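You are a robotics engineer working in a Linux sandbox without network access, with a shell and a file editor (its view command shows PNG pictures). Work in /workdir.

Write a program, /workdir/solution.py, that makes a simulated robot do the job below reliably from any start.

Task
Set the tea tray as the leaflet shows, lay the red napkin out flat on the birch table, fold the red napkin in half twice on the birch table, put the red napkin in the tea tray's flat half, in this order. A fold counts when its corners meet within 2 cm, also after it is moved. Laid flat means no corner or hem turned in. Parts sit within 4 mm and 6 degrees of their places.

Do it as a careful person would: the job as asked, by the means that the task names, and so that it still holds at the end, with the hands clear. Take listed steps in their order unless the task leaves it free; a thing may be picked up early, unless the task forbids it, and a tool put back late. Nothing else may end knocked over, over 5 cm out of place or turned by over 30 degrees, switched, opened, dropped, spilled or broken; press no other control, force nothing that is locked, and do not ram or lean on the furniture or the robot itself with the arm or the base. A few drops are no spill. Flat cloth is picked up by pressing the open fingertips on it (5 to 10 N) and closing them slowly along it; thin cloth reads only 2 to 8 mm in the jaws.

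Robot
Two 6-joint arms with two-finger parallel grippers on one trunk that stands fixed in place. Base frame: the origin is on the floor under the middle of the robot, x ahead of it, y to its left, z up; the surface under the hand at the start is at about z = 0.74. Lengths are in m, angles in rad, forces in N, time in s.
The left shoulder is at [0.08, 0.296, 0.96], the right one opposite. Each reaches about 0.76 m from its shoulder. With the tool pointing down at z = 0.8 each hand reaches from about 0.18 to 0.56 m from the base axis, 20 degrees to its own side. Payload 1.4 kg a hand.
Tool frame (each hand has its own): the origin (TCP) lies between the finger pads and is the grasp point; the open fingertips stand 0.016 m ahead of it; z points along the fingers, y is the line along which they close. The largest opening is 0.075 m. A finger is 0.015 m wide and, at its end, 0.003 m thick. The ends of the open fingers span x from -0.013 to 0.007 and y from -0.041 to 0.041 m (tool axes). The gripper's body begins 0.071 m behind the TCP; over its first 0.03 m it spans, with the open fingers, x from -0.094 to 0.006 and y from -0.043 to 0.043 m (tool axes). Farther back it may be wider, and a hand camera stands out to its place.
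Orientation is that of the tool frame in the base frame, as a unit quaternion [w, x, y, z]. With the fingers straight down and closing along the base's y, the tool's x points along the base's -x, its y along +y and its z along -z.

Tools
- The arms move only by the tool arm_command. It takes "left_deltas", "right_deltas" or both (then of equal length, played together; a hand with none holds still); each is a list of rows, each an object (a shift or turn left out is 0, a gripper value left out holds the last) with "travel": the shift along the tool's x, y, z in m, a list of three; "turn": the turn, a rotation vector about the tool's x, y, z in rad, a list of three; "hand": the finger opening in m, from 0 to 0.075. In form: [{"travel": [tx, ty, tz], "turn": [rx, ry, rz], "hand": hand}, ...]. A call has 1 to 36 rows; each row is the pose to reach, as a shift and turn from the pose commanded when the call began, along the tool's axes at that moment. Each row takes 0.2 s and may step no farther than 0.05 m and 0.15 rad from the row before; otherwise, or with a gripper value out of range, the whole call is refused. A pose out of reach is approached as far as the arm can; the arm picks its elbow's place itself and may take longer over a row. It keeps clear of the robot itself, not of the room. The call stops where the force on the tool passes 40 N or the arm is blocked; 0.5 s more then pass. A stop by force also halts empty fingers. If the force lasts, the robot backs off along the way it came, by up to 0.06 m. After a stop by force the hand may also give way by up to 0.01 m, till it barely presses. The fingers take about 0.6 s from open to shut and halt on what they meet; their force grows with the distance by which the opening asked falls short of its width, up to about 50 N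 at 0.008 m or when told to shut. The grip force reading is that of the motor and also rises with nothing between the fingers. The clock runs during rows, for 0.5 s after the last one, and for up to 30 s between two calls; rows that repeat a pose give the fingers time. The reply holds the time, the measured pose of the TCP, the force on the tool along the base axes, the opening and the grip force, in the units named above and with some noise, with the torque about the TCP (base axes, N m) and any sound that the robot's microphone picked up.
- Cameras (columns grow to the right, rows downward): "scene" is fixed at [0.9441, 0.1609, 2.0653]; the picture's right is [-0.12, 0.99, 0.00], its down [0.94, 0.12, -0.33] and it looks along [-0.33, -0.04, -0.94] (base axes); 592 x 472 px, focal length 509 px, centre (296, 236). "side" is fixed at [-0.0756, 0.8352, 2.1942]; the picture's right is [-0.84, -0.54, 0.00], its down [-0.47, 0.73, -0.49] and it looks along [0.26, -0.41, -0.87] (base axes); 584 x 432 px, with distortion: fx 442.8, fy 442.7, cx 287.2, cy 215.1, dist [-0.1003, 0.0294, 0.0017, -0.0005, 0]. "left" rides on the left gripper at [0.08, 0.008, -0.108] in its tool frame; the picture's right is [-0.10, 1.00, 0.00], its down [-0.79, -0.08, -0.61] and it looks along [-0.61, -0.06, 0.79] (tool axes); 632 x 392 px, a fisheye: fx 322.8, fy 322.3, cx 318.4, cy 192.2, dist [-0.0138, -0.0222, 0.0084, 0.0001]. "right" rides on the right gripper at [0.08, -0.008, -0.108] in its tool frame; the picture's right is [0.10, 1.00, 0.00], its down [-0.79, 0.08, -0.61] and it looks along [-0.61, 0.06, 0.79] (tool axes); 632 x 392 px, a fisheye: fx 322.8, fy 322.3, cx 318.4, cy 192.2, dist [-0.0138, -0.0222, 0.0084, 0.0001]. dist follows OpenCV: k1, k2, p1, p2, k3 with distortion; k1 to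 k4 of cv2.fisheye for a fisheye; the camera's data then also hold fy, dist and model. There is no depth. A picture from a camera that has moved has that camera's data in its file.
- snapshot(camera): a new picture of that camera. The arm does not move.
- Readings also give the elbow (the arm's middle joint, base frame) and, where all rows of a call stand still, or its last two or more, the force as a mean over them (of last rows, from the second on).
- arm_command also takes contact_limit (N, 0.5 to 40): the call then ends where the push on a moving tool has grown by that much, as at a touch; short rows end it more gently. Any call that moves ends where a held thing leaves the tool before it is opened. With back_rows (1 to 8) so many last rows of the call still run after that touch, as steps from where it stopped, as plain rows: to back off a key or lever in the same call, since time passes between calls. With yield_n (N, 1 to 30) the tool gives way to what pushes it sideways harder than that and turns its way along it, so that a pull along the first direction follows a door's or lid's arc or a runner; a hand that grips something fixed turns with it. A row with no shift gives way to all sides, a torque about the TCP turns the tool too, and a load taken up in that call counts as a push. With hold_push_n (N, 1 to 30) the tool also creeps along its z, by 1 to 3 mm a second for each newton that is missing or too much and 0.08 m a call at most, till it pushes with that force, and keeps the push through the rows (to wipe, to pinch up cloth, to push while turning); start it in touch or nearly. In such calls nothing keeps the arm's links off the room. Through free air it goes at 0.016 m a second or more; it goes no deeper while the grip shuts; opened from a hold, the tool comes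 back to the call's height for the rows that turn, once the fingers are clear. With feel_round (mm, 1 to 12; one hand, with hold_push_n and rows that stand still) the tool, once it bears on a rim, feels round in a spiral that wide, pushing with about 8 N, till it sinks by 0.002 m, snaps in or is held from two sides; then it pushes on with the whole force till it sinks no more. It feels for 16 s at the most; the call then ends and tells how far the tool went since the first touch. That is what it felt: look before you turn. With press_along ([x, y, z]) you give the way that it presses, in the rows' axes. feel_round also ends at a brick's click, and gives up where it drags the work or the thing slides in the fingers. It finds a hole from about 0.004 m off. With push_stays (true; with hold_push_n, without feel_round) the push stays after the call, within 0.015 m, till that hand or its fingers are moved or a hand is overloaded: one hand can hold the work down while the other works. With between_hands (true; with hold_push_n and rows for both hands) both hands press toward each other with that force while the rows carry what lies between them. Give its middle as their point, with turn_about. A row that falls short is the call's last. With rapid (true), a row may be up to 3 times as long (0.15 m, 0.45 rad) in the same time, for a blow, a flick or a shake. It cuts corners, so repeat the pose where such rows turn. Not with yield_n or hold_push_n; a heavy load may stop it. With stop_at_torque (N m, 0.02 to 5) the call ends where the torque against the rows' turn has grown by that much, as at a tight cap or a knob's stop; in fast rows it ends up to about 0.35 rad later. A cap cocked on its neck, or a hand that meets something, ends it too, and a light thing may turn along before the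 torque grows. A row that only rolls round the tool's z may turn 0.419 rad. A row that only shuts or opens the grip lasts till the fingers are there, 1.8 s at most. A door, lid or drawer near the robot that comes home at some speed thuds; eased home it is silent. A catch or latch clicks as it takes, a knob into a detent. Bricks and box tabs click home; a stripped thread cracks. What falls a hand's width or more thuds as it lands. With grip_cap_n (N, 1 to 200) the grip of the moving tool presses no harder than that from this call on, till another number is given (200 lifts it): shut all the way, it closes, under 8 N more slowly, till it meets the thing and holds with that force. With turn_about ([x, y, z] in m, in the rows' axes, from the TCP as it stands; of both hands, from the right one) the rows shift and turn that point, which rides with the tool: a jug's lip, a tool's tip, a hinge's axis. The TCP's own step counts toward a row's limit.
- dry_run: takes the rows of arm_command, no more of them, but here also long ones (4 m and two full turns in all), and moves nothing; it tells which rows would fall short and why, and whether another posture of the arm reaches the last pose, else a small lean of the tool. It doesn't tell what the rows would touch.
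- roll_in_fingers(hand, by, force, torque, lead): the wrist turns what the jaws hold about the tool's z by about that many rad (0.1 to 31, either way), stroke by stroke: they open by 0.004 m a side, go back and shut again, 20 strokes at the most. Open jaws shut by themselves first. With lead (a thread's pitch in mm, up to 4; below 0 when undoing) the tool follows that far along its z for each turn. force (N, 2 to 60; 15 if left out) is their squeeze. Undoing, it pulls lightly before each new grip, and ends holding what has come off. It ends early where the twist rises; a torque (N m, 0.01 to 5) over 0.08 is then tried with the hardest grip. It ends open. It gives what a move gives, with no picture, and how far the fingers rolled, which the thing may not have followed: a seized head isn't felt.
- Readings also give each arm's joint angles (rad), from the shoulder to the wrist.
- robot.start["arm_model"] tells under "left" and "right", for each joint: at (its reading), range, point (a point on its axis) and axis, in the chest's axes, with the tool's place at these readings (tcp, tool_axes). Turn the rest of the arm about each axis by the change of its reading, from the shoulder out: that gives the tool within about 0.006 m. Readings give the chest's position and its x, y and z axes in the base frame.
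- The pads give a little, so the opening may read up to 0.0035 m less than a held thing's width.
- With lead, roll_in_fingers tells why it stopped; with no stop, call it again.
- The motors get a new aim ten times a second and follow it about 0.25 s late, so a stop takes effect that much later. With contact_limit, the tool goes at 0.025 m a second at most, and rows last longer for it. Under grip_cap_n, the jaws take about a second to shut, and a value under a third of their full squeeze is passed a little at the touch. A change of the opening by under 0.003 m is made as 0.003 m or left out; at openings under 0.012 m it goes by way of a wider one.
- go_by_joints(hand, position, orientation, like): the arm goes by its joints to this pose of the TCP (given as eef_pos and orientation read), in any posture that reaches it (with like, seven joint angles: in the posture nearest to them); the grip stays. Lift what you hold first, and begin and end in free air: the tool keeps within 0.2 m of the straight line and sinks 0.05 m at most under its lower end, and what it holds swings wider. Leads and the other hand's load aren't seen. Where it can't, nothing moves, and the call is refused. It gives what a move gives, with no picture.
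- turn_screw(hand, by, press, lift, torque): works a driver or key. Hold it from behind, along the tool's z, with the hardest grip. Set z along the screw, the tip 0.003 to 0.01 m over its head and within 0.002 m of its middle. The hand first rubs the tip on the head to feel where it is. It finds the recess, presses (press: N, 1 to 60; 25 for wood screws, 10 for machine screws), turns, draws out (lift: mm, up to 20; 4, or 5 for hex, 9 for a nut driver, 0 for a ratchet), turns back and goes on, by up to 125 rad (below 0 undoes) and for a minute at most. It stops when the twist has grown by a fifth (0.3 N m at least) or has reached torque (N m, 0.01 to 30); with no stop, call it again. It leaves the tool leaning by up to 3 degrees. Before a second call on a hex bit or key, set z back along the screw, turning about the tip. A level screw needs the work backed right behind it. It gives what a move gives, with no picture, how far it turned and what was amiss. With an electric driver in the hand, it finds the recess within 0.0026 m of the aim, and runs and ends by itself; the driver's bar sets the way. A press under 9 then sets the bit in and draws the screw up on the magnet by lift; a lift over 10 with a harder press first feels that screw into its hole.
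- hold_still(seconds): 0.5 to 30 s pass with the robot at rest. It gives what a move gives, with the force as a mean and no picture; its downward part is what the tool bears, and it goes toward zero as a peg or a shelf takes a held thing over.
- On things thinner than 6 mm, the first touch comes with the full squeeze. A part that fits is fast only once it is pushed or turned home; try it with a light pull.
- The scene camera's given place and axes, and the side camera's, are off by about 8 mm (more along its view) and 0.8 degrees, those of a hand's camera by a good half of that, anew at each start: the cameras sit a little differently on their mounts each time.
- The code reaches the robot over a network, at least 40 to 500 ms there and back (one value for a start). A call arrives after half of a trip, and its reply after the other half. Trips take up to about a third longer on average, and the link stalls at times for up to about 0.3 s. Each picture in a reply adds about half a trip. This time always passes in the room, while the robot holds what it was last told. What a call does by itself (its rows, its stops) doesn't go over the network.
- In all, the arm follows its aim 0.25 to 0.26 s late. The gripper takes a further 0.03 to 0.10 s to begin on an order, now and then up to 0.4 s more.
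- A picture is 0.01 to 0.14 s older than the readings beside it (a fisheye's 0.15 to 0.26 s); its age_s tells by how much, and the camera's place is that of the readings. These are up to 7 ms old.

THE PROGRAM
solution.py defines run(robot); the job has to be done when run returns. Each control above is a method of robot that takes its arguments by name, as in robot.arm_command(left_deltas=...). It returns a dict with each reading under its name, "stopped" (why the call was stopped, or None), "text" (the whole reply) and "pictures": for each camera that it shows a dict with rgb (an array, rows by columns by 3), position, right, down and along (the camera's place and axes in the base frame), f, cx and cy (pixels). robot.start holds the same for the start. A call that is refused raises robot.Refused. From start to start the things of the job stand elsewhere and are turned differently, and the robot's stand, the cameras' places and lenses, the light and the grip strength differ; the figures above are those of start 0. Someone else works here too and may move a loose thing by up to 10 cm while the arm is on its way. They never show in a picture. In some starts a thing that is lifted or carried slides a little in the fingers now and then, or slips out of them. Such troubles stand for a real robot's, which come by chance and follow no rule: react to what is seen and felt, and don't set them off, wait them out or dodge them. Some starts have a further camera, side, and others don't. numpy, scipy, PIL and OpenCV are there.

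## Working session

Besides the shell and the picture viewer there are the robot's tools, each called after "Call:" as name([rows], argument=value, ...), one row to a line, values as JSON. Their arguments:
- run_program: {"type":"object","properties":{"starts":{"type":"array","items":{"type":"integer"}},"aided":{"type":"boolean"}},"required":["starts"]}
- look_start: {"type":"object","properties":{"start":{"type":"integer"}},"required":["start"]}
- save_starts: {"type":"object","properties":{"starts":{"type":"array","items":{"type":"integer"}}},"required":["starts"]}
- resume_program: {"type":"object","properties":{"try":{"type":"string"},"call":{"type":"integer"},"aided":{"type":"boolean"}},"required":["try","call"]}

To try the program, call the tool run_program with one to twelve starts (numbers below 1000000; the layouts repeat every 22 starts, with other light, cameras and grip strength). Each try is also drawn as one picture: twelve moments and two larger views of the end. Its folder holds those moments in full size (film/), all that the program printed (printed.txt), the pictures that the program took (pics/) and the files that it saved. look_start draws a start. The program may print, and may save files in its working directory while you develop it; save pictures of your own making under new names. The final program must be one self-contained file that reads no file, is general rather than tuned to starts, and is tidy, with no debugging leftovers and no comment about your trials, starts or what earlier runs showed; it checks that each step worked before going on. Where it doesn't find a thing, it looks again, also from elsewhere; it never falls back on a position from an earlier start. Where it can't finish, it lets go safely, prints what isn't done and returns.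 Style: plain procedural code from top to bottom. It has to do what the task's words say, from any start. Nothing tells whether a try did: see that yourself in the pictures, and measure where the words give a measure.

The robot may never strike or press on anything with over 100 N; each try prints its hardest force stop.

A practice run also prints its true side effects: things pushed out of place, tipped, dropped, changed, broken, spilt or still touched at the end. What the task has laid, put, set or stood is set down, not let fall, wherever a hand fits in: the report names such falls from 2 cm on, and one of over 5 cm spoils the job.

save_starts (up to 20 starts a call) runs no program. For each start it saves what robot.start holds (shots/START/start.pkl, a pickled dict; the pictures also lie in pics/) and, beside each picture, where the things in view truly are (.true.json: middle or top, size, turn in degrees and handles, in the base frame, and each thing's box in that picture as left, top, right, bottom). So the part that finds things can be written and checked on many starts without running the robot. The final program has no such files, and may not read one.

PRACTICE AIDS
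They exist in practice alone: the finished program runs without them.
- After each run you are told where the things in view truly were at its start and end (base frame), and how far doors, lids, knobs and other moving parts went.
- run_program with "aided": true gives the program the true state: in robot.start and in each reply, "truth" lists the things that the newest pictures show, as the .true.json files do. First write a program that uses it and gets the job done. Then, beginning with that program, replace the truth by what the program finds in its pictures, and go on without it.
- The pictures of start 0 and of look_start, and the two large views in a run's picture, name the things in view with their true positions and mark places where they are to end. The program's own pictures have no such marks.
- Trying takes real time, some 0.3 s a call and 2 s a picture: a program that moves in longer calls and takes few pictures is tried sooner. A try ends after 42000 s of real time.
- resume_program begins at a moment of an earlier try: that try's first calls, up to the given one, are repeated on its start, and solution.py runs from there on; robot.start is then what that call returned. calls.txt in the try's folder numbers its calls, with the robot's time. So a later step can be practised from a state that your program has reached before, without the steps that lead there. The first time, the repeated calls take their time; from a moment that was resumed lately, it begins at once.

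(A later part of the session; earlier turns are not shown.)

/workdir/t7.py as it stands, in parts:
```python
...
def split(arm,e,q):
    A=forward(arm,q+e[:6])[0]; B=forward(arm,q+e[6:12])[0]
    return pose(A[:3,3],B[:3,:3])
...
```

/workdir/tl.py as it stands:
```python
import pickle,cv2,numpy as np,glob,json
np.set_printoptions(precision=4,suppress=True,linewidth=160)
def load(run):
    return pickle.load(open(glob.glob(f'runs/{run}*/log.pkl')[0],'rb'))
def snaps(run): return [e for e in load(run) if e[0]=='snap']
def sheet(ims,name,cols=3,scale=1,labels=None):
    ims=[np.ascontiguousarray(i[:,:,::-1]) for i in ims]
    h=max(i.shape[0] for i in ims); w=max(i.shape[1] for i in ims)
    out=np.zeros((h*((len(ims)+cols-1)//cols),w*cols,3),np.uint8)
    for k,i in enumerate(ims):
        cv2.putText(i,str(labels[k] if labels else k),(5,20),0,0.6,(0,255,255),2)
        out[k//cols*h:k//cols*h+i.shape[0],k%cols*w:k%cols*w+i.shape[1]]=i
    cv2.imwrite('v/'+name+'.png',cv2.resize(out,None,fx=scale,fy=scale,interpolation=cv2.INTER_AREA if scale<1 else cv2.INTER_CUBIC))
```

Call:
run_program(starts=[549,550,551,552,553,554,555,556,557,558,559,560])

```text
start 549: the program ran to its end; ended at 1396 s after 757 calls; force stops 0; side effects: none; picture: runs/151_start549/film.png
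truly, at the start (base frame, m): wooden tea tray middle [0.569, 0.346, 0.751], turned -89.0 degrees; tea cup middle [0.331, 0.563, 0.784], turned 162.0 degrees; mint tea tin middle [0.391, 0.368, 0.778], turned 86.0 degrees; sugar pot middle [0.419, 0.198, 0.767], turned 100.0 degrees; tea infuser middle [0.339, 0.469, 0.775], turned 103.0 degrees; cup lid middle [0.311, 0.385, 0.76], turned -81.0 degrees; sugar pot lid middle [0.34, 0.218, 0.757], turned 116.0 degrees; red napkin middle [0.498, -0.238, 0.756], its own corners [[0.586, -0.15, 0.751], [0.523, -0.231, 0.741], [0.501, -0.391, 0.741], [0.418, -0.155, 0.741]], 36% lying open; birch table top [0.68, 0.17, 0.74], turned -90.0 degrees; tea tray's flat half top [0.57, 0.27, 0.745], turned -89.0 degrees; drying board middle [0.365, 0.34, 0.744], turned -90.0 degrees
truly, at the end (base frame, m): wooden tea tray middle [0.569, 0.347, 0.751], turned -89.0 degrees; tea cup middle [0.514, 0.45, 0.781], turned 137.0 degrees; mint tea tin middle [0.62, 0.486, 0.775], turned 95.0 degrees; sugar pot middle [0.621, 0.41, 0.767], turned 134.0 degrees; tea infuser middle [0.514, 0.45, 0.8], turned 92.0 degrees; cup lid middle [0.513, 0.449, 0.835], turned -126.0 degrees; sugar pot lid middle [0.621, 0.411, 0.791], turned 139.0 degrees; red napkin middle [0.56, 0.27, 0.748], its own corners [[0.475, 0.212, 0.754], [0.475, 0.212, 0.753], [0.481, 0.198, 0.746], [0.487, 0.196, 0.746]], 26% lying open; birch table top [0.68, 0.17, 0.74], turned -90.0 degrees; tea tray's flat half top [0.57, 0.27, 0.745], turned -89.0 degrees; moisture meter middle [0.3, -0.617, 0.91], turned 90.0 degrees; copper watering jug middle [0.088, -0.681, 0.962], turned -70.0 degrees; drying board middle [0.365, 0.34, 0.744], turned -90.0 degrees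; soaking bowl middle [-0.12, -0.63, 0.928], turned 90.0 degrees; seedling tray middle [0.57, -0.66, 0.934], turned 90.0 degrees; seed jar lid middle [-0.04, -0.8, 0.984], turned 90.0 degrees

start 550: the program ran to its end; ended at 1246 s after 743 calls; force stops 0; side effects: none; picture: runs/151_start550/film.png
truly, at the start (base frame, m): wooden tea tray middle [0.517, 0.35, 0.751], turned -86.0 degrees; tea cup middle [0.338, 0.543, 0.784], turned 59.0 degrees; mint tea tin middle [0.294, 0.283, 0.778], turned -112.0 degrees; sugar pot middle [0.341, 0.213, 0.77], turned 107.0 degrees; tea infuser middle [0.315, 0.46, 0.775], turned -90.0 degrees; cup lid middle [0.315, 0.37, 0.763], turned -90.0 degrees; sugar pot lid middle [0.285, 0.121, 0.757], turned -139.0 degrees; red napkin middle [0.419, -0.223, 0.756], its own corners [[0.445, -0.117, 0.765], [0.452, -0.229, 0.741], [0.47, -0.364, 0.75], [0.321, -0.166, 0.741]], 35% lying open; birch table top [0.63, 0.17, 0.74], turned -90.0 degrees; tea tray's flat half top [0.522, 0.274, 0.745], turned -86.0 degrees; drying board middle [0.315, 0.34, 0.744], turned -90.0 degrees
truly, at the end (base frame, m): wooden tea tray middle [0.516, 0.349, 0.751], turned -86.0 degrees; tea cup middle [0.456, 0.449, 0.781], turned 34.0 degrees; mint tea tin middle [0.56, 0.493, 0.775], turned 11.0 degrees; sugar pot middle [0.562, 0.415, 0.767], turned 135.0 degrees; tea infuser middle [0.455, 0.449, 0.8], turned -103.0 degrees; cup lid middle [0.454, 0.448, 0.835], turned -84.0 degrees; sugar pot lid middle [0.562, 0.415, 0.791], turned -63.0 degrees; red napkin middle [0.526, 0.268, 0.747], its own corners [[0.464, 0.183, 0.746], [0.468, 0.188, 0.757], [0.459, 0.185, 0.747], [0.46, 0.184, 0.746]],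 26% lying open; birch table top [0.63, 0.17, 0.74], turned -90.0 degrees; tea tray's flat half top [0.521, 0.273, 0.745], turned -86.0 degrees; moisture meter middle [0.25, -0.617, 0.91], turned 90.0 degrees; copper watering jug middle [0.038, -0.681, 0.962], turned -70.0 degrees; drying board middle [0.315, 0.34, 0.744], turned -90.0 degrees; seedling tray middle [0.52, -0.66, 0.934], turned 90.0 degrees; soaking bowl middle [-0.17, -0.63, 0.928], turned 90.0 degrees

start 551: the program ran to its end; ended at 1478 s after 753 calls; force stops 0; side effects: none; picture: runs/151_start551/film.png
truly, at the start (base frame, m): wooden tea tray middle [0.597, 0.328, 0.751], turned -90.0 degrees; tea cup middle [0.407, 0.533, 0.784], turned 14.0 degrees; mint tea tin middle [0.441, 0.246, 0.778], turned -9.0 degrees; sugar pot middle [0.429, 0.168, 0.77], turned 73.0 degrees; tea infuser middle [0.415, 0.41, 0.775], turned -90.0 degrees; cup lid middle [0.415, 0.32, 0.763], turned -90.0 degrees; sugar pot lid middle [0.392, 0.089, 0.757], turned -18.0 degrees; red napkin middle [0.475, -0.276, 0.756], its own corners [[0.496, -0.175, 0.761], [0.502, -0.27, 0.741], [0.552, -0.415, 0.761], [0.412, -0.248, 0.741]], 36% lying open; birch table top [0.73, 0.12, 0.74], turned -90.0 degrees; tea tray's flat half top [0.598, 0.251, 0.745], turned -90.0 degrees; drying board middle [0.415, 0.29, 0.744], turned -90.0 degrees
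truly, at the end (base frame, m): wooden tea tray middle [0.598, 0.328, 0.751], turned -90.0 degrees; tea cup middle [0.544, 0.431, 0.781], turned -5.0 degrees; mint tea tin middle [0.651, 0.468, 0.775], turned 16.0 degrees; tea infuser middle [0.545, 0.431, 0.8], turned -91.0 degrees; cup lid middle [0.546, 0.431, 0.835], turned -77.0 degrees; sugar pot lid middle [0.652, 0.39, 0.791], turned 23.0 degrees; red napkin middle [0.616, 0.248, 0.748], its own corners [[0.546, 0.165, 0.746], [0.561, 0.174, 0.751], [0.543, 0.171, 0.747], [0.546, 0.168, 0.747]], 27% lying open; birch table top [0.73, 0.12, 0.74], turned -90.0 degrees; tea tray's flat half top [0.598, 0.251, 0.745], turned -90.0 degrees; moisture meter middle [0.35, -0.667, 0.91], turned 90.0 degrees; copper watering jug middle [0.138, -0.731, 0.962], turned -70.0 degrees; drying board middle [0.415, 0.29, 0.744], turned -90.0 degrees; soaking bowl middle [-0.07, -0.68, 0.928], turned 90.0 degrees; seed jar lid middle [0.01, -0.85, 0.984], turned 90.0 degrees; seed jar middle [0.01, -0.85, 0.944], turned 90.0 degrees

start 552: the program ran to its end; ended at 1292 s after 731 calls; force stops 0; side effects: none; picture: runs/151_start552/film.png
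truly, at the start (base frame, m): wooden tea tray middle [0.506, 0.338, 0.751], turned -89.0 degrees; tea cup middle [0.294, 0.544, 0.784], turned 162.0 degrees; mint tea tin middle [0.306, 0.262, 0.778], turned -24.0 degrees; sugar pot middle [0.303, 0.187, 0.77], turned -136.0 degrees; tea infuser middle [0.293, 0.449, 0.775], turned -5.0 degrees; cup lid middle [0.281, 0.362, 0.763], turned 121.0 degrees; sugar pot lid middle [0.277, 0.111, 0.757], turned 56.0 degrees; red napkin middle [0.441, -0.239, 0.758], its own corners [[0.493, -0.146, 0.749], [0.486, -0.255, 0.741], [0.436, -0.402, 0.741], [0.358, -0.151, 0.741]], 37% lying open; birch table top [0.63, 0.17, 0.74], turned -90.0 degrees; tea tray's flat half top [0.508, 0.262, 0.745], turned -89.0 degrees; drying board middle [0.315, 0.34, 0.744], turned -90.0 degrees
truly, at the end (base frame, m): wooden tea tray middle [0.506, 0.338, 0.751], turned -89.0 degrees; tea cup middle [0.451, 0.441, 0.781], turned 121.0 degrees; mint tea tin middle [0.554, 0.48, 0.775], turned 49.0 degrees; sugar pot middle [0.556, 0.402, 0.767], turned -73.0 degrees; tea infuser middle [0.45, 0.44, 0.8], turned -12.0 degrees; cup lid middle [0.449, 0.44, 0.835], turned 80.0 degrees; sugar pot lid middle [0.555, 0.402, 0.791], turned 133.0 degrees; red napkin middle [0.517, 0.258, 0.748], its own corners [[0.451, 0.172, 0.747], [0.457, 0.174, 0.746], [0.452, 0.179, 0.748], [0.449, 0.181, 0.748]], 27% lying open; birch table top [0.63, 0.17, 0.74], turned -90.0 degrees; tea tray's flat half top [0.508, 0.262, 0.745], turned -89.0 degrees; moisture meter middle [0.25, -0.617, 0.91], turned 90.0 degrees; copper watering jug middle [0.038, -0.681, 0.962], turned -70.0 degrees; drying board middle [0.315, 0.34, 0.744], turned -90.0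 degrees; seedling tray middle [0.52, -0.66, 0.934], turned 90.0 degrees; soaking bowl middle [-0.17, -0.63, 0.928], turned 90.0 degrees

start 553: the program ran to its end; ended at 971 s after 656 calls; force stops 0; side effects: none; picture: runs/151_start553/film.png
truly, at the start (base frame, m): wooden tea tray middle [0.51, 0.28, 0.751], turned -90.0 degrees; tea cup middle [0.337, 0.496, 0.784], turned 13.0 degrees; mint tea tin middle [0.315, 0.234, 0.778], turned -90.0 degrees; sugar pot middle [0.315, 0.154, 0.77], turned -90.0 degrees; tea infuser middle [0.315, 0.41, 0.775], turned -90.0 degrees; cup lid middle [0.35, 0.333, 0.763], turned 3.0 degrees; sugar pot lid middle [0.315, 0.077, 0.757], turned -90.0 degrees; red napkin middle [0.444, -0.316, 0.758], its own corners [[0.508, -0.225, 0.765], [0.483, -0.339, 0.741], [0.423, -0.467, 0.741], [0.384, -0.219, 0.741]], 35% lying open; birch table top [0.63, 0.12, 0.74], turned -90.0 degrees; tea tray's flat half top [0.51, 0.204, 0.745], turned -90.0 degrees; drying board middle [0.315, 0.29, 0.744], turned -90.0 degrees
truly, at the end (base frame, m): wooden tea tray middle [0.51, 0.281, 0.751], turned -90.0 degrees; tea cup middle [0.457, 0.384, 0.781], turned -11.0 degrees; mint tea tin middle [0.561, 0.42, 0.775], turned -33.0 degrees; sugar pot middle [0.56, 0.343, 0.767], turned -57.0 degrees; tea infuser middle [0.457, 0.384, 0.8], turned -104.0 degrees; cup lid middle [0.456, 0.383, 0.835], turned 7.0 degrees; sugar pot lid middle [0.56, 0.344, 0.791], turned -49.0 degrees; red napkin middle [0.505, 0.205, 0.748], its own corners [[0.431, 0.128, 0.746], [0.429, 0.143, 0.754], [0.422, 0.14, 0.748], [0.425, 0.134, 0.746]], 26% lying open; birch table top [0.63, 0.12, 0.74], turned -90.0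 degrees; tea tray's flat half top [0.51, 0.204, 0.745], turned -90.0 degrees; moisture meter middle [0.25, -0.667, 0.91], turned 90.0 degrees; drying board middle [0.315, 0.29, 0.744], turned -90.0 degrees; copper watering jug middle [0.038, -0.731, 0.962], turned -70.0 degrees; seedling tray middle [0.52, -0.71, 0.934], turned 90.0 degrees

start 554: the program ran to its end; ended at 1160 s after 737 calls; force stops 0; side effects: none; picture: runs/151_start554/film.png
truly, at the start (base frame, m): wooden tea tray middle [0.618, 0.302, 0.751], turned -90.0 degrees; tea cup middle [0.437, 0.5, 0.784], turned 177.0 degrees; mint tea tin middle [0.363, 0.216, 0.776], turned -172.0 degrees; sugar pot middle [0.448, 0.142, 0.77], turned 151.0 degrees; tea infuser middle [0.427, 0.395, 0.775], turned 178.0 degrees; cup lid middle [0.415, 0.32, 0.763], turned -90.0 degrees; sugar pot lid middle [0.39, 0.051, 0.757], turned -122.0 degrees; red napkin middle [0.541, -0.257, 0.759], its own corners [[0.582, -0.157, 0.756], [0.591, -0.281, 0.741], [0.547, -0.412, 0.741], [0.438, -0.172, 0.741]], 37% lying open; birch table top [0.73, 0.12, 0.74], turned -90.0 degrees; tea tray's flat half top [0.618, 0.226, 0.745], turned -90.0 degrees; drying board middle [0.415, 0.29, 0.744], turned -90.0 degrees
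truly, at the end (base frame, m): wooden tea tray middle [0.619, 0.303, 0.751], turned -90.0 degrees; tea cup middle [0.566, 0.406, 0.781], turned 160.0 degrees; mint tea tin middle [0.672, 0.442, 0.775], turned -113.0 degrees; sugar pot middle [0.671, 0.363, 0.767], turned 179.0 degrees; tea infuser middle [0.565, 0.406, 0.8], turned 176.0 degrees; cup lid middle [0.564, 0.405, 0.835], turned -82.0 degrees; sugar pot lid middle [0.672, 0.363, 0.791], turned -32.0 degrees; red napkin middle [0.634, 0.222, 0.751], its own corners [[0.567, 0.135, 0.746], [0.589, 0.143, 0.754], [0.569, 0.144, 0.747], [0.566, 0.138, 0.746]], 25% lying open; birch table top [0.73, 0.12, 0.74], turned -90.0 degrees; tea tray's flat half top [0.619, 0.226, 0.745], turned -90.0 degrees; moisture meter middle [0.35, -0.667, 0.91], turned 90.0 degrees; copper watering jug middle [0.138, -0.731, 0.962], turned -70.0 degrees; drying board middle [0.415, 0.29, 0.744], turned -90.0 degrees; soaking bowl middle [-0.07, -0.68, 0.928], turned 90.0 degrees; seed jar lid middle [0.01, -0.85, 0.984], turned 90.0 degrees; seed jar middle [0.01, -0.85, 0.944], turned 90.0 degrees

start 555: the program ran to its end; ended at 1296 s after 767 calls; force stops 0; side effects: none; picture: runs/151_start555/film.png
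truly, at the start (base frame, m): wooden tea tray middle [0.61, 0.28, 0.751], turned -90.0 degrees; tea cup middle [0.445, 0.522, 0.784], turned 81.0 degrees; mint tea tin middle [0.431, 0.219, 0.778], turned 89.0 degrees; sugar pot middle [0.395, 0.136, 0.77], turned -2.0 degrees; tea infuser middle [0.454, 0.409, 0.775], turned -5.0 degrees; cup lid middle [0.415, 0.32, 0.763], turned -90.0 degrees; sugar pot lid middle [0.399, 0.028, 0.753], turned -24.0 degrees; red napkin middle [0.483, -0.247, 0.756], its own corners [[0.554, -0.147, 0.747], [0.507, -0.269, 0.74], [0.499, -0.416, 0.741], [0.391, -0.177, 0.741]], 38% lying open; birch table top [0.73, 0.12, 0.74], turned -90.0 degrees; tea tray's flat half top [0.61, 0.204, 0.745], turned -90.0 degrees; drying board middle [0.415, 0.29, 0.744], turned -90.0 degrees
truly, at the end (base frame, m): wooden tea tray middle [0.61, 0.28, 0.751], turned -90.0 degrees; tea cup middle [0.557, 0.384, 0.781], turned 61.0 degrees; mint tea tin middle [0.664, 0.42, 0.775], turned 112.0 degrees; cup lid middle [0.558, 0.383, 0.835], turned -84.0 degrees; sugar pot lid middle [0.665, 0.342, 0.791], turned 61.0 degrees; red napkin middle [0.635, 0.211, 0.749], its own corners [[0.557, 0.143, 0.747], [0.558, 0.144, 0.746], [0.564, 0.131, 0.746], [0.582, 0.121, 0.746]], 26% lying open; birch table top [0.73, 0.12, 0.74], turned -90.0 degrees; tea tray's flat half top [0.61, 0.204, 0.745], turned -90.0 degrees; moisture meter middle [0.35, -0.667, 0.91], turned 90.0 degrees; copper watering jug middle [0.138, -0.731, 0.962], turned -70.0 degrees; drying board middle [0.415, 0.29, 0.744], turned -90.0 degrees; soaking bowl middle [-0.07, -0.68, 0.928], turned 90.0 degrees; seed jar lid middle [0.01, -0.85, 0.984], turned 90.0 degrees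; seed jar middle [0.01, -0.85, 0.944], turned 90.0 degrees

start 556: the program ran to its end; ended at 1186 s after 721 calls; force stops 0; side effects: none; picture: runs/151_start556/film.png
truly, at the start (base frame, m): wooden tea tray middle [0.61, 0.33, 0.751], turned -90.0 degrees; tea cup middle [0.418, 0.569, 0.784], turned 83.0 degrees; mint tea tin middle [0.469, 0.303, 0.775], turned 174.0 degrees; sugar pot middle [0.415, 0.204, 0.77], turned -90.0 degrees; tea infuser middle [0.383, 0.462, 0.775], turned -169.0 degrees; cup lid middle [0.362, 0.288, 0.76], turned -29.0 degrees; sugar pot lid middle [0.367, 0.085, 0.754], turned -91.0 degrees; red napkin middle [0.483, -0.253, 0.759], its own corners [[0.546, -0.15, 0.754], [0.513, -0.265, 0.741], [0.499, -0.401, 0.766], [0.389, -0.182, 0.741]], 32% lying open; birch table top [0.73, 0.17, 0.74], turned -90.0 degrees; tea tray's flat half top [0.61, 0.254, 0.745], turned -90.0 degrees; drying board middle [0.415, 0.34, 0.744], turned -90.0 degrees
truly, at the end (base frame, m): wooden tea tray middle [0.61, 0.33, 0.751], turned -90.0 degrees; tea cup middle [0.557, 0.434, 0.781], turned 60.0 degrees; mint tea tin middle [0.663, 0.469, 0.775], turned -171.0 degrees; sugar pot middle [0.661, 0.392, 0.767], turned -69.0 degrees; tea infuser middle [0.556, 0.434, 0.8], turned 179.0 degrees; cup lid middle [0.555, 0.434, 0.835], turned 19.0 degrees; sugar pot lid middle [0.661, 0.393, 0.791], turned 54.0 degrees; red napkin middle [0.627, 0.27, 0.748], its own corners [[0.547, 0.212, 0.749], [0.543, 0.216, 0.748], [0.542, 0.201, 0.746], [0.545, 0.199, 0.746]], 26% lying open; birch table top [0.73, 0.17, 0.74], turned -90.0 degrees; tea tray's flat half top [0.61, 0.254, 0.745], turned -90.0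 degrees; moisture meter middle [0.35, -0.617, 0.91], turned 90.0 degrees; copper watering jug middle [0.138, -0.681, 0.962], turned -70.0 degrees; drying board middle [0.415, 0.34, 0.744], turned -90.0 degrees; soaking bowl middle [-0.07, -0.63, 0.928], turned 90.0 degrees; seed jar lid middle [0.01, -0.8, 0.984], turned 90.0 degrees; seed jar middle [0.01, -0.8, 0.944], turned 90.0 degrees

start 557: the program ran to its end; ended at 1109 s after 751 calls; force stops 0; side effects: none; picture: runs/151_start557/film.png
truly, at the start (base frame, m): wooden tea tray middle [0.664, 0.275, 0.751], turned -96.0 degrees; tea cup middle [0.444, 0.467, 0.784], turned -176.0 degrees; mint tea tin middle [0.41, 0.175, 0.775], turned -36.0 degrees; sugar pot middle [0.465, 0.104, 0.77], turned -90.0 degrees; tea infuser middle [0.406, 0.366, 0.771], turned 122.0 degrees; cup lid middle [0.468, 0.256, 0.763], turned -102.0 degrees; sugar pot lid middle [0.448, -0.021, 0.754], turned 94.0 degrees; red napkin middle [0.521, -0.326, 0.76], its own corners [[0.564, -0.221, 0.749], [0.545, -0.319, 0.741], [0.541, -0.467, 0.778], [0.465, -0.267, 0.741]], 32% lying open; birch table top [0.78, 0.07, 0.74], turned -90.0 degrees; tea tray's flat half top [0.656, 0.199, 0.745], turned -96.0 degrees; drying board middle [0.465, 0.24, 0.744], turned -90.0 degrees
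truly, at the end (base frame, m): wooden tea tray middle [0.665, 0.275, 0.751], turned -96.0 degrees; tea cup middle [0.624, 0.385, 0.781], turned 167.0 degrees; mint tea tin middle [0.732, 0.409, 0.775], turned 38.0 degrees; sugar pot middle [0.724, 0.33, 0.767], turned -57.0 degrees; tea infuser middle [0.625, 0.386, 0.8], turned 120.0 degrees; cup lid middle [0.626, 0.385, 0.835], turned -87.0 degrees; sugar pot lid middle [0.724, 0.33, 0.791], turned -67.0 degrees; red napkin middle [0.68, 0.209, 0.749], its own corners [[0.611, 0.134, 0.746], [0.599, 0.15, 0.755], [0.598, 0.147, 0.747], [0.6, 0.141, 0.746]], 26% lying open; birch table top [0.78, 0.07, 0.74], turned -90.0 degrees; tea tray's flat half top [0.657, 0.199, 0.745], turned -96.0 degrees; moisture meter middle [0.4, -0.717, 0.91], turned 90.0 degrees; copper watering jug middle [0.188, -0.781, 0.962], turned -70.0 degrees; soaking bowl middle [-0.02, -0.73, 0.928], turned 90.0 degrees; drying board middle [0.465, 0.24, 0.744], turned -90.0 degrees

start 558: the program ran to its end; ended at 1139 s after 740 calls; force stops 0; side effects: none; picture: runs/151_start558/film.png
truly, at the start (base frame, m): wooden tea tray middle [0.56, 0.23, 0.751], turned -90.0 degrees; tea cup middle [0.343, 0.505, 0.781], turned -78.0 degrees; mint tea tin middle [0.381, 0.192, 0.778], turned 75.0 degrees; sugar pot middle [0.308, 0.122, 0.766], turned 0.0 degrees; tea infuser middle [0.395, 0.366, 0.775], turned -42.0 degrees; cup lid middle [0.365, 0.27, 0.763], turned -90.0 degrees; sugar pot lid middle [0.365, 0.027, 0.757], turned -90.0 degrees; red napkin middle [0.475, -0.334, 0.758], its own corners [[0.541, -0.241, 0.759], [0.506, -0.34, 0.74], [0.488, -0.467, 0.741], [0.382, -0.24, 0.741]],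 34% lying open; birch table top [0.68, 0.07, 0.74], turned -90.0 degrees; tea tray's flat half top [0.56, 0.154, 0.745], turned -90.0 degrees; drying board middle [0.365, 0.24, 0.744], turned -90.0 degrees
truly, at the end (base frame, m): wooden tea tray middle [0.56, 0.23, 0.751], turned -90.0 degrees; tea cup middle [0.507, 0.334, 0.781], turned -108.0 degrees; mint tea tin middle [0.611, 0.37, 0.775], turned 101.0 degrees; sugar pot middle [0.611, 0.292, 0.767], turned 60.0 degrees; tea infuser middle [0.507, 0.333, 0.8], turned -49.0 degrees; cup lid middle [0.507, 0.333, 0.835], turned -80.0 degrees; sugar pot lid middle [0.61, 0.293, 0.791], turned -55.0 degrees; red napkin middle [0.583, 0.157, 0.748], its own corners [[0.508, 0.076, 0.746], [0.514, 0.098, 0.758], [0.505, 0.094, 0.748], [0.505, 0.076, 0.746]], 28% lying open; birch table top [0.68, 0.07, 0.74], turned -90.0 degrees; tea tray's flat half top [0.56, 0.154, 0.745], turned -90.0 degrees; moisture meter middle [0.3, -0.717, 0.91], turned 90.0 degrees; copper watering jug middle [0.088, -0.781, 0.962], turned -70.0 degrees; drying board middle [0.365, 0.24, 0.744], turned -90.0 degrees; soaking bowl middle [-0.12, -0.73, 0.928], turned 90.0 degrees

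start 559: the program ran to its end; ended at 1048 s after 722 calls; force stops 0; side effects: none; picture: runs/151_start559/film.png
truly, at the start (base frame, m): wooden tea tray middle [0.502, 0.376, 0.751], turned -91.0 degrees; tea cup middle [0.284, 0.558, 0.784], turned 169.0 degrees; mint tea tin middle [0.285, 0.292, 0.778], turned 147.0 degrees; sugar pot middle [0.276, 0.215, 0.77], turned 24.0 degrees; tea infuser middle [0.315, 0.46, 0.775], turned -90.0 degrees; cup lid middle [0.266, 0.382, 0.761], turned -172.0 degrees; sugar pot lid middle [0.315, 0.127, 0.757], turned -90.0 degrees; red napkin middle [0.469, -0.253, 0.758], its own corners [[0.477, -0.165, 0.764], [0.503, -0.249, 0.741], [0.531, -0.391, 0.741], [0.34, -0.208, 0.741]], 36% lying open; birch table top [0.63, 0.17, 0.74], turned -90.0 degrees; tea tray's flat half top [0.501, 0.3, 0.745], turned -91.0 degrees; drying board middle [0.315, 0.34, 0.744], turned -90.0 degrees
truly, at the end (base frame, m): wooden tea tray middle [0.502, 0.377, 0.751], turned -91.0 degrees; tea cup middle [0.451, 0.482, 0.781], turned 129.0 degrees; mint tea tin middle [0.557, 0.517, 0.775], turned -124.0 degrees; sugar pot middle [0.554, 0.439, 0.767], turned 104.0 degrees; tea infuser middle [0.451, 0.482, 0.8], turned -98.0 degrees; cup lid middle [0.451, 0.482, 0.835], turned 144.0 degrees; sugar pot lid middle [0.554, 0.44, 0.791], turned -43.0 degrees; red napkin middle [0.493, 0.301, 0.747], its own corners [[0.413, 0.231, 0.746], [0.42, 0.235, 0.756], [0.412, 0.233, 0.747], [0.411, 0.234, 0.746]], 26% lying open; birch table top [0.63, 0.17, 0.74], turned -90.0 degrees; tea tray's flat half top [0.501, 0.301, 0.745], turned -91.0 degrees; moisture meter middle [0.25, -0.617, 0.91], turned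 90.0 degrees; copper watering jug middle [0.038, -0.681, 0.962], turned -70.0 degrees; drying board middle [0.315, 0.34, 0.744], turned -90.0 degrees; seedling tray middle [0.52, -0.66, 0.934], turned 90.0 degrees; soaking bowl middle [-0.17, -0.63, 0.928], turned 90.0 degrees; seed jar lid middle [-0.09, -0.8, 0.984], turned 90.0 degrees

start 560: the program ran to its end; ended at 1366 s after 804 calls; force stops 0; side effects: none; picture: runs/151_start560/film.png
truly, at the start (base frame, m): wooden tea tray middle [0.51, 0.38, 0.751], turned -90.0 degrees; tea cup middle [0.261, 0.623, 0.781], turned 161.0 degrees; mint tea tin middle [0.265, 0.33, 0.776], turned 120.0 degrees; sugar pot middle [0.368, 0.233, 0.767], turned -83.0 degrees; tea infuser middle [0.371, 0.626, 0.772], turned -72.0 degrees; cup lid middle [0.267, 0.42, 0.761], turned 122.0 degrees; sugar pot lid middle [0.294, 0.174, 0.757], turned -114.0 degrees; red napkin middle [0.37, -0.21, 0.757], its own corners [[0.397, -0.118, 0.757], [0.402, -0.218, 0.741], [0.412, -0.364, 0.741], [0.248, -0.178, 0.741]], 37% lying open; birch table top [0.63, 0.22, 0.74], turned -90.0 degrees; tea tray's flat half top [0.51, 0.304, 0.745], turned -90.0 degrees; drying board middle [0.315, 0.39, 0.744], turned -90.0 degrees
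truly, at the end (base frame, m): wooden tea tray middle [0.51, 0.38, 0.751], turned -90.0 degrees; tea cup middle [0.46, 0.485, 0.781], turned 40.0 degrees; mint tea tin middle [0.562, 0.52, 0.775], turned 138.0 degrees; sugar pot middle [0.561, 0.443, 0.767], turned -54.0 degrees; tea infuser middle [0.46, 0.484, 0.8], turned -94.0 degrees; cup lid middle [0.459, 0.484, 0.835], turned 153.0 degrees; sugar pot lid middle [0.56, 0.443, 0.791], turned -45.0 degrees; red napkin middle [0.515, 0.306, 0.748], its own corners [[0.441, 0.231, 0.746], [0.448, 0.232, 0.749], [0.444, 0.232, 0.747], [0.438, 0.234, 0.746]], 26% lying open; birch table top [0.63, 0.22, 0.74], turned -90.0 degrees; tea tray's flat half top [0.51, 0.304, 0.745], turned -90.0 degrees; moisture meter middle [0.25, -0.567, 0.91], turned 90.0 degrees; copper watering jug middle [0.038, -0.631, 0.962], turned -70.0 degrees; drying board middle [0.315, 0.39, 0.744], turned -90.0 degrees; seedling tray middle [0.52, -0.61, 0.934], turned 90.0 degrees; soaking bowl middle [-0.17, -0.58, 0.928], turned 90.0 degrees
```

```bash
cd /workdir; cat > fin151.py <<'E'
import numpy as np
C={549:[[0.475, 0.212, 0.754], [0.475, 0.212, 0.753], [0.481, 0.198, 0.746], [0.487, 0.196, 0.746]],
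550:[[0.464, 0.183, 0.746], [0.468, 0.188, 0.757], [0.459, 0.185, 0.747], [0.46, 0.184, 0.746]],
551:[[0.546, 0.165, 0.746], [0.561, 0.174, 0.751], [0.543, 0.171, 0.747], [0.546, 0.168, 0.747]],
552:[[0.451, 0.172, 0.747], [0.457, 0.174, 0.746], [0.452, 0.179, 0.748], [0.449, 0.181, 0.748]],
553:[[0.431, 0.128, 0.746], [0.429, 0.143, 0.754], [0.422, 0.14, 0.748], [0.425, 0.134, 0.746]],
554:[[0.567, 0.135, 0.746], [0.589, 0.143, 0.754], [0.569, 0.144, 0.747], [0.566, 0.138, 0.746]],
555:[[0.557, 0.143, 0.747], [0.558, 0.144, 0.746], [0.564, 0.131, 0.746], [0.582, 0.121, 0.746]],
556:[[0.547, 0.212, 0.749], [0.543, 0.216, 0.748], [0.542, 0.201, 0.746], [0.545, 0.199, 0.746]],
557:[[0.611, 0.134, 0.746], [0.599, 0.15, 0.755], [0.598, 0.147, 0.747], [0.6, 0.141, 0.746]],
558:[[0.508, 0.076, 0.746], [0.514, 0.098, 0.758], [0.505, 0.094, 0.748], [0.505, 0.076, 0.746]],
559:[[0.413, 0.231, 0.746], [0.42, 0.235, 0.756], [0.412, 0.233, 0.747], [0.411, 0.234, 0.746]],
560:[[0.441, 0.231, 0.746], [0.448, 0.232, 0.749], [0.444, 0.232, 0.747], [0.438, 0.234, 0.746]]}
for n,c in C.items():
    c=np.array(c)*1000; D=np.linalg.norm(c[:,None]-c,axis=2); print(n,n%22,round(D.max(),1),round(np.linalg.norm(c[:,None,:2]-c[:,:2],axis=2).max(),1),'adjacent',np.round([D[i,i-1] for i in range(4)]),(c[1:]-c[0]).round().tolist())
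E
python3 fin151.py; cat runs/151_*/printed.txt
cat > t196.py <<'E'
# last scene pictures (fold1, fold2, tray) of final-build tries, zoomed on the red
import sys,glob,json,cv2,numpy as np
from tl import sheet
ims=[];L=[]
for run in sys.argv[1].split(','):
    d=glob.glob('runs/15*_start'+run)[0]
    cam=json.load(open(d+'/pics/000_scene.json'))
    fs=sorted(glob.glob(d+'/pics/*_scene.png'),key=lambda f:int(f.split('/')[-1].split('_')[0]))
    def top(f,X,Y):
        P=np.dstack([X,Y,X*0+.748])-cam['position']; z=P@cam['along']
        u,v=cam['cx']+cam['f']*(P@cam['right'])/z,cam['cy']+cam['f']*(P@cam['down'])/z
        return cv2.remap(cv2.imread(f)[:,:,::-1],np.float32(u),np.float32(v),cv2.INTER_CUBIC)
    for k in eval(sys.argv[2]):
        f=fs[k]; X,Y=np.meshgrid(np.arange(.8,.28,-.004),np.arange(.42,-.4,-.004),indexing='ij'); im=top(f,X,Y).astype(float)
        m=(im[...,0]>2*im[...,1])&(im[...,0]>90); c=np.median(X[m]),np.median(Y[m]); s=.0012 if m.sum()*.004**2>.035 else .0008
        im=top(f,*np.meshgrid(c[0]-np.arange(-150,150)*s,c[1]-np.arange(-150,150)*s,indexing='ij'))
        ims.append(np.uint8(np.clip(255*(im/np.percentile(im,99))**1.6,0,255))); L.append(f'{run} {f.split("/")[-1][:3]}')
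sheet(ims,'a',int(sys.argv[3]),1,L)
E
python3 t196.py 549,554,555,557,558,551,553,556 "(-7,-5,-1)" 6
```

```text
549 21 21.5 20.0 adjacent [22.  1. 17.  6.] [[0.0, 0.0, -1.0], [6.0, -14.0, -8.0], [12.0, -16.0, -8.0]]
550 0 14.2 9.5 adjacent [ 4. 13. 14.  2.] [[4.0, 5.0, 11.0], [-5.0, 2.0, 1.0], [-4.0, 1.0, 0.0]]
551 1 18.7 18.2 adjacent [ 3. 18. 19.  4.] [[15.0, 9.0, 5.0], [-3.0, 6.0, 1.0], [0.0, 3.0, 1.0]]
552 2 10.8 10.6 adjacent [9. 6. 7. 4.] [[6.0, 2.0, -1.0], [1.0, 7.0, 1.0], [-2.0, 9.0, 1.0]]
553 3 17.1 15.1 adjacent [ 8. 17. 10.  7.] [[-2.0, 15.0, 8.0], [-9.0, 12.0, 2.0], [-6.0, 6.0, 0.0]]
554 4 24.9 23.5 adjacent [ 3. 25. 21.  7.] [[22.0, 8.0, 8.0], [2.0, 9.0, 1.0], [-1.0, 3.0, 0.0]]
555 5 33.3 33.3 adjacent [33.  2. 14. 21.] [[1.0, 1.0, -1.0], [7.0, -12.0, -1.0], [25.0, -22.0, -1.0]]
556 6 17.2 17.1 adjacent [13.  6. 15.  4.] [[-4.0, 4.0, -1.0], [-5.0, -11.0, -3.0], [-2.0, -13.0, -3.0]]
557 7 21.9 20.0 adjacent [13. 22.  9.  6.] [[-12.0, 16.0, 9.0], [-13.0, 13.0, 1.0], [-11.0, 7.0, 0.0]]
558 8 26.6 23.8 adjacent [ 3. 26. 14. 18.] [[6.0, 22.0, 12.0], [-3.0, 18.0, 2.0], [-3.0, 0.0, 0.0]]
559 9 13.5 9.1 adjacent [ 4. 13. 12.  2.] [[7.0, 4.0, 10.0], [-1.0, 2.0, 1.0], [-2.0, 3.0, 0.0]]
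560 10 10.6 10.2 adjacent [4. 8. 4. 6.] [[7.0, 1.0, 3.0], [3.0, 1.0, 1.0], [-3.0, 3.0, 0.0]]
```

View /workdir/v/a.png

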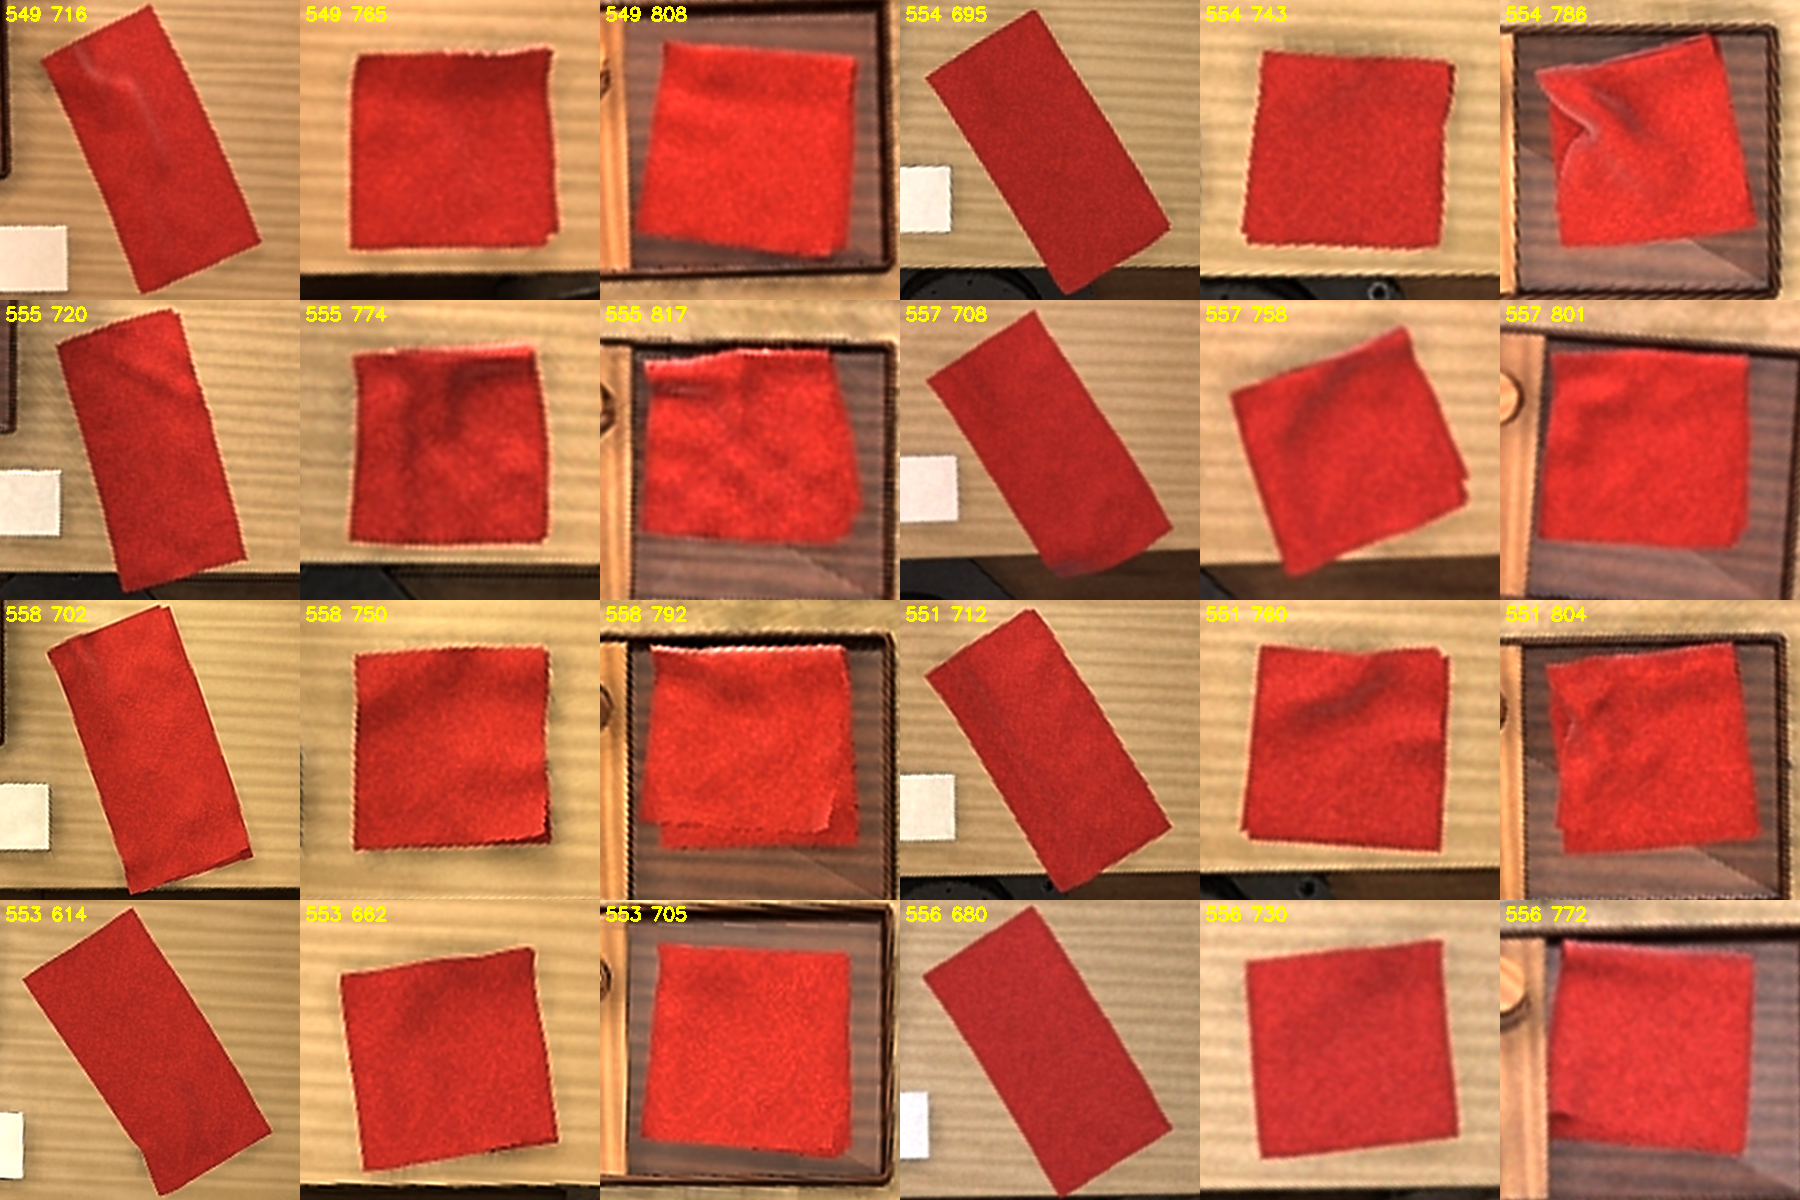

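```bash
cd /workdir; grep -n "def tool(" -A8 src/*.py; grep -n "def joint_room" -A14 src/*.py; grep -n "def clearance" -A22 src/*.py; grep -n "^TRAY\|^INSERT\|^TABLE\|^BOARD\|^TIP\|^PLATE" src/*.py
cat > t197.py <<'E'
import glob,json,numpy as np
M=np.array([[-0.10,1,0],[-0.79,-0.08,-0.61],[-0.61,-0.06,0.79]])
for d in sorted(glob.glob('runs/15*_start*')):
    n=int(d[-3:]); fs=sorted(glob.glob(d+'/pics/*_left.json'),key=lambda f:int(f.split('/')[-1].split('_')[0]))
    c=json.load(open(fs[-1])); R=np.array([c['right'],c['down'],c['along']]).T@M; p=c['position']-R@[0.08,0.008,-0.108-.016]
    print(n,n%22,np.round(p,3),round(np.degrees(np.arctan2(R[1,1],R[0,1]))-90),round(np.degrees(np.arccos(-R[2,2]/np.linalg.norm(R[:,2])))),np.round(R[:,2],2))
E
python3 t197.py
```

```text
src/a_base.py:69:def tool(azimuth, lean):
src/a_base.py-70-    """Tool axes: level fingers that point down, leaned by `lean` toward `azimuth`."""
src/a_base.py-71-    return rot((0, 0, azimuth)) @ rot((0, -lean, 0)) @ np.diag([-1.0, 1.0, -1.0])
src/a_base.py-72-
src/a_base.py-73-
src/a_base.py-74-def between(a, b, share):
src/a_base.py-75-    turn = rot(share * rotvec(b[:3, :3] @ a[:3, :3].T))
src/a_base.py-76-    return pose(a[:3, 3] + share * (b[:3, 3] - a[:3, 3]), turn @ a[:3, :3])
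src/a_base.py-77-
src/a_base.py:168:def joint_room(w, hand, target):
src/a_base.py-169-    """How far the arm is from being stretched out and its joints from their ends (below 0: out of reach)."""
src/a_base.py-170-    arm, errors = w["arms"][hand], w["errors"][hand]
src/a_base.py-171-    q = solve_joints(arm, inverse(base_seat(arm, errors)) @ target)
src/a_base.py-172-    bend = q[..., 2] - arm["crank"] - max(errors[2], 0)
src/a_base.py-173-    ends = np.minimum(q - errors[:6] - arm["range"][:, 0], arm["range"][:, 1] - q + errors[:6]).min(-1)
src/a_base.py-174-    return np.minimum(ends, 0.98 - np.cos(np.maximum(bend, 0)) + np.minimum(bend, 0))
src/a_base.py-175-
src/a_base.py-176-
src/a_base.py-177-def joints_now(w, hand):
src/a_base.py-178-    return np.array(w["reading"][hand + "_joint angles"])[JOINTS]
src/a_base.py-179-
src/a_base.py-180-
src/a_base.py-181-def read_pose(w, hand):
src/a_base.py-182-    s, x, y, z = w["reading"][hand + "_orientation"]
src/d_parts.py:449:def clearance(w, points, but=()):
src/d_parts.py-450-    """How far a set of points, or each of many sets, keeps from the table and from what stands on it."""
src/d_parts.py-451-    tray, board = (apply(inverse(on_table(w["places"][name])), points) for name in ("tray", "board"))
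src/d_parts.py-452-    outside = np.max(np.abs(tray[..., :2]) - TRAY, -1)
src/d_parts.py-453-    gaps = [tray[..., 2] - TRAY_FLOOR * (outside < 0),
src/d_parts.py-454-            np.maximum(np.max(np.abs(board[..., :2]) - BOARD, -1), board[..., 2] - BOARD_TOP),
src/d_parts.py-455-            np.maximum(np.abs(outside + 0.003) - 0.003, tray[..., 2] - TRAY_RIM),
src/d_parts.py-456-            np.maximum(np.maximum(outside, INSERT_EDGE - tray[..., 1]), tray[..., 2] - TRAY_INSERT)]
src/d_parts.py-457-    for name, frame in w["parts"].items():
src/d_parts.py-458-        if name not in but:
src/d_parts.py-459-            x, y, z = np.moveaxis(apply(inverse(frame), points), -1, 0)
src/d_parts.py-460-            gaps.append(np.maximum(np.hypot(x, y) - widest(name)[0], np.maximum(z - height(name), -z)))
src/d_parts.py-461-    return np.min(gaps, (0, -1))
src/d_parts.py-462-
src/d_parts.py-463-
src/d_parts.py-464-def plate_clearance(points):
src/d_parts.py-465-    x, _, z = np.moveaxis(points, -1, 0)
src/d_parts.py-466-    return np.max([x - PLATE[0], PLATE[1] - z, z - PLATE[2]], 0).min(-1) - 0.005
src/d_parts.py-467-
src/d_parts.py-468-
src/d_parts.py-469-def facing(frame, azimuth):
src/d_parts.py-470-    """A round part's pose, turned about its own axis so that, stood up, its x axis would point toward `azimuth`."""
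src/d_parts.py-471-    tilt = np.arccos(np.clip(frame[2, 2], -1, 1)) * unit(np.cross(UP, frame[:3, 2]))
src/a_base.py:16:TABLE_Z = 0.74
src/a_base.py:18:TIP = 0.016                            # the fingertips stand this far ahead of the TCP
src/c_room.py:4:TABLE = np.array([0.4, 0.6])             # half sizes
src/c_room.py:5:BOARD = np.array([0.039, 0.2495])
src/c_room.py:6:TRAY = np.array([0.1094, 0.1854])
src/c_room.py:7:BOARD_TOP = 0.008
src/c_room.py:8:TRAY_FLOOR, TRAY_INSERT, TRAY_RIM = 0.005, 0.0143, 0.021
src/c_room.py:9:TRAY_INSIDE = np.array([0.104, 0.1798])
src/c_room.py:10:INSERT_EDGE = 0.0266                       # the flat half lies to the right of this line
src/d_parts.py:428:PLATE = (0.178, 0.8, 0.895)                # the robot's own plate: front, underside, top
src/f_hands.py:61:TIP_POSES = np.array([fingertips((0, 0), turn + np.pi / 2, lean, -TABLE_Z) for turn, lean in zip(TURNS, LEANS)])
537 9 [ 0.386 -0.005  0.807] 48 9 [ 0.12  0.11 -0.99]
538 10 [0.383 0.067 0.808] 48 11 [ 0.05  0.19 -0.98]
539 11 [ 0.508 -0.008  0.803] 78 27 [-0.15 -0.42 -0.89]
540 12 [ 0.445 -0.093  0.823] 61 22 [-0.13 -0.35 -0.93]
541 13 [ 0.444 -0.06   0.812] 59 11 [-0.09 -0.17 -0.98]
542 14 [0.457 0.049 0.816] 44 10 [ 0.17  0.06 -0.98]
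543 15 [ 0.398 -0.035  0.808] 44 9 [ 0.08  0.13 -0.99]
544 16 [0.443 0.002 0.814] 52 7 [ 0.09  0.09 -0.99]
545 17 [0.439 0.567 0.913] -35 9 [ 0.15 -0.07 -0.98]
546 18 [ 0.396 -0.038  0.807] 46 9 [ 0.09  0.12 -0.99]
547 19 [0.453 0.047 0.814] 51 11 [ 0.17  0.09 -0.98]
548 20 [ 0.447 -0.09   0.819] 63 6 [ 0.05 -0.08 -0.99]
549 21 [0.448 0.01  0.809] 44 6 [ 0.08  0.07 -0.99]
550 0 [0.391 0.013 0.806] 52 8 [ 0.06  0.12 -0.99]
551 1 [ 0.503 -0.049  0.813] -152 21 [ 0.34  0.11 -0.93]
552 2 [0.394 0.006 0.806] 47 8 [ 0.09  0.1  -0.99]
553 3 [ 0.398 -0.032  0.803] 56 9 [ 0.02  0.16 -0.99]
554 4 [ 0.511 -0.016  0.802] -154 17 [ 0.25  0.14 -0.96]
555 5 [ 0.491 -0.037  0.814] 74 22 [-0.11 -0.36 -0.93]
556 6 [ 0.496 -0.027  0.809] 79 12 [-0.03 -0.2  -0.98]
557 7 [ 0.509 -0.071  0.823] 79 25 [ 0.03 -0.43 -0.9 ]
558 8 [ 0.469 -0.066  0.811] 75 20 [-0.13 -0.32 -0.94]
559 9 [ 0.395 -0.003  0.805] 46 10 [ 0.13  0.11 -0.98]
560 10 [0.402 0.062 0.807] 41 10 [ 0.06  0.17 -0.98]
```

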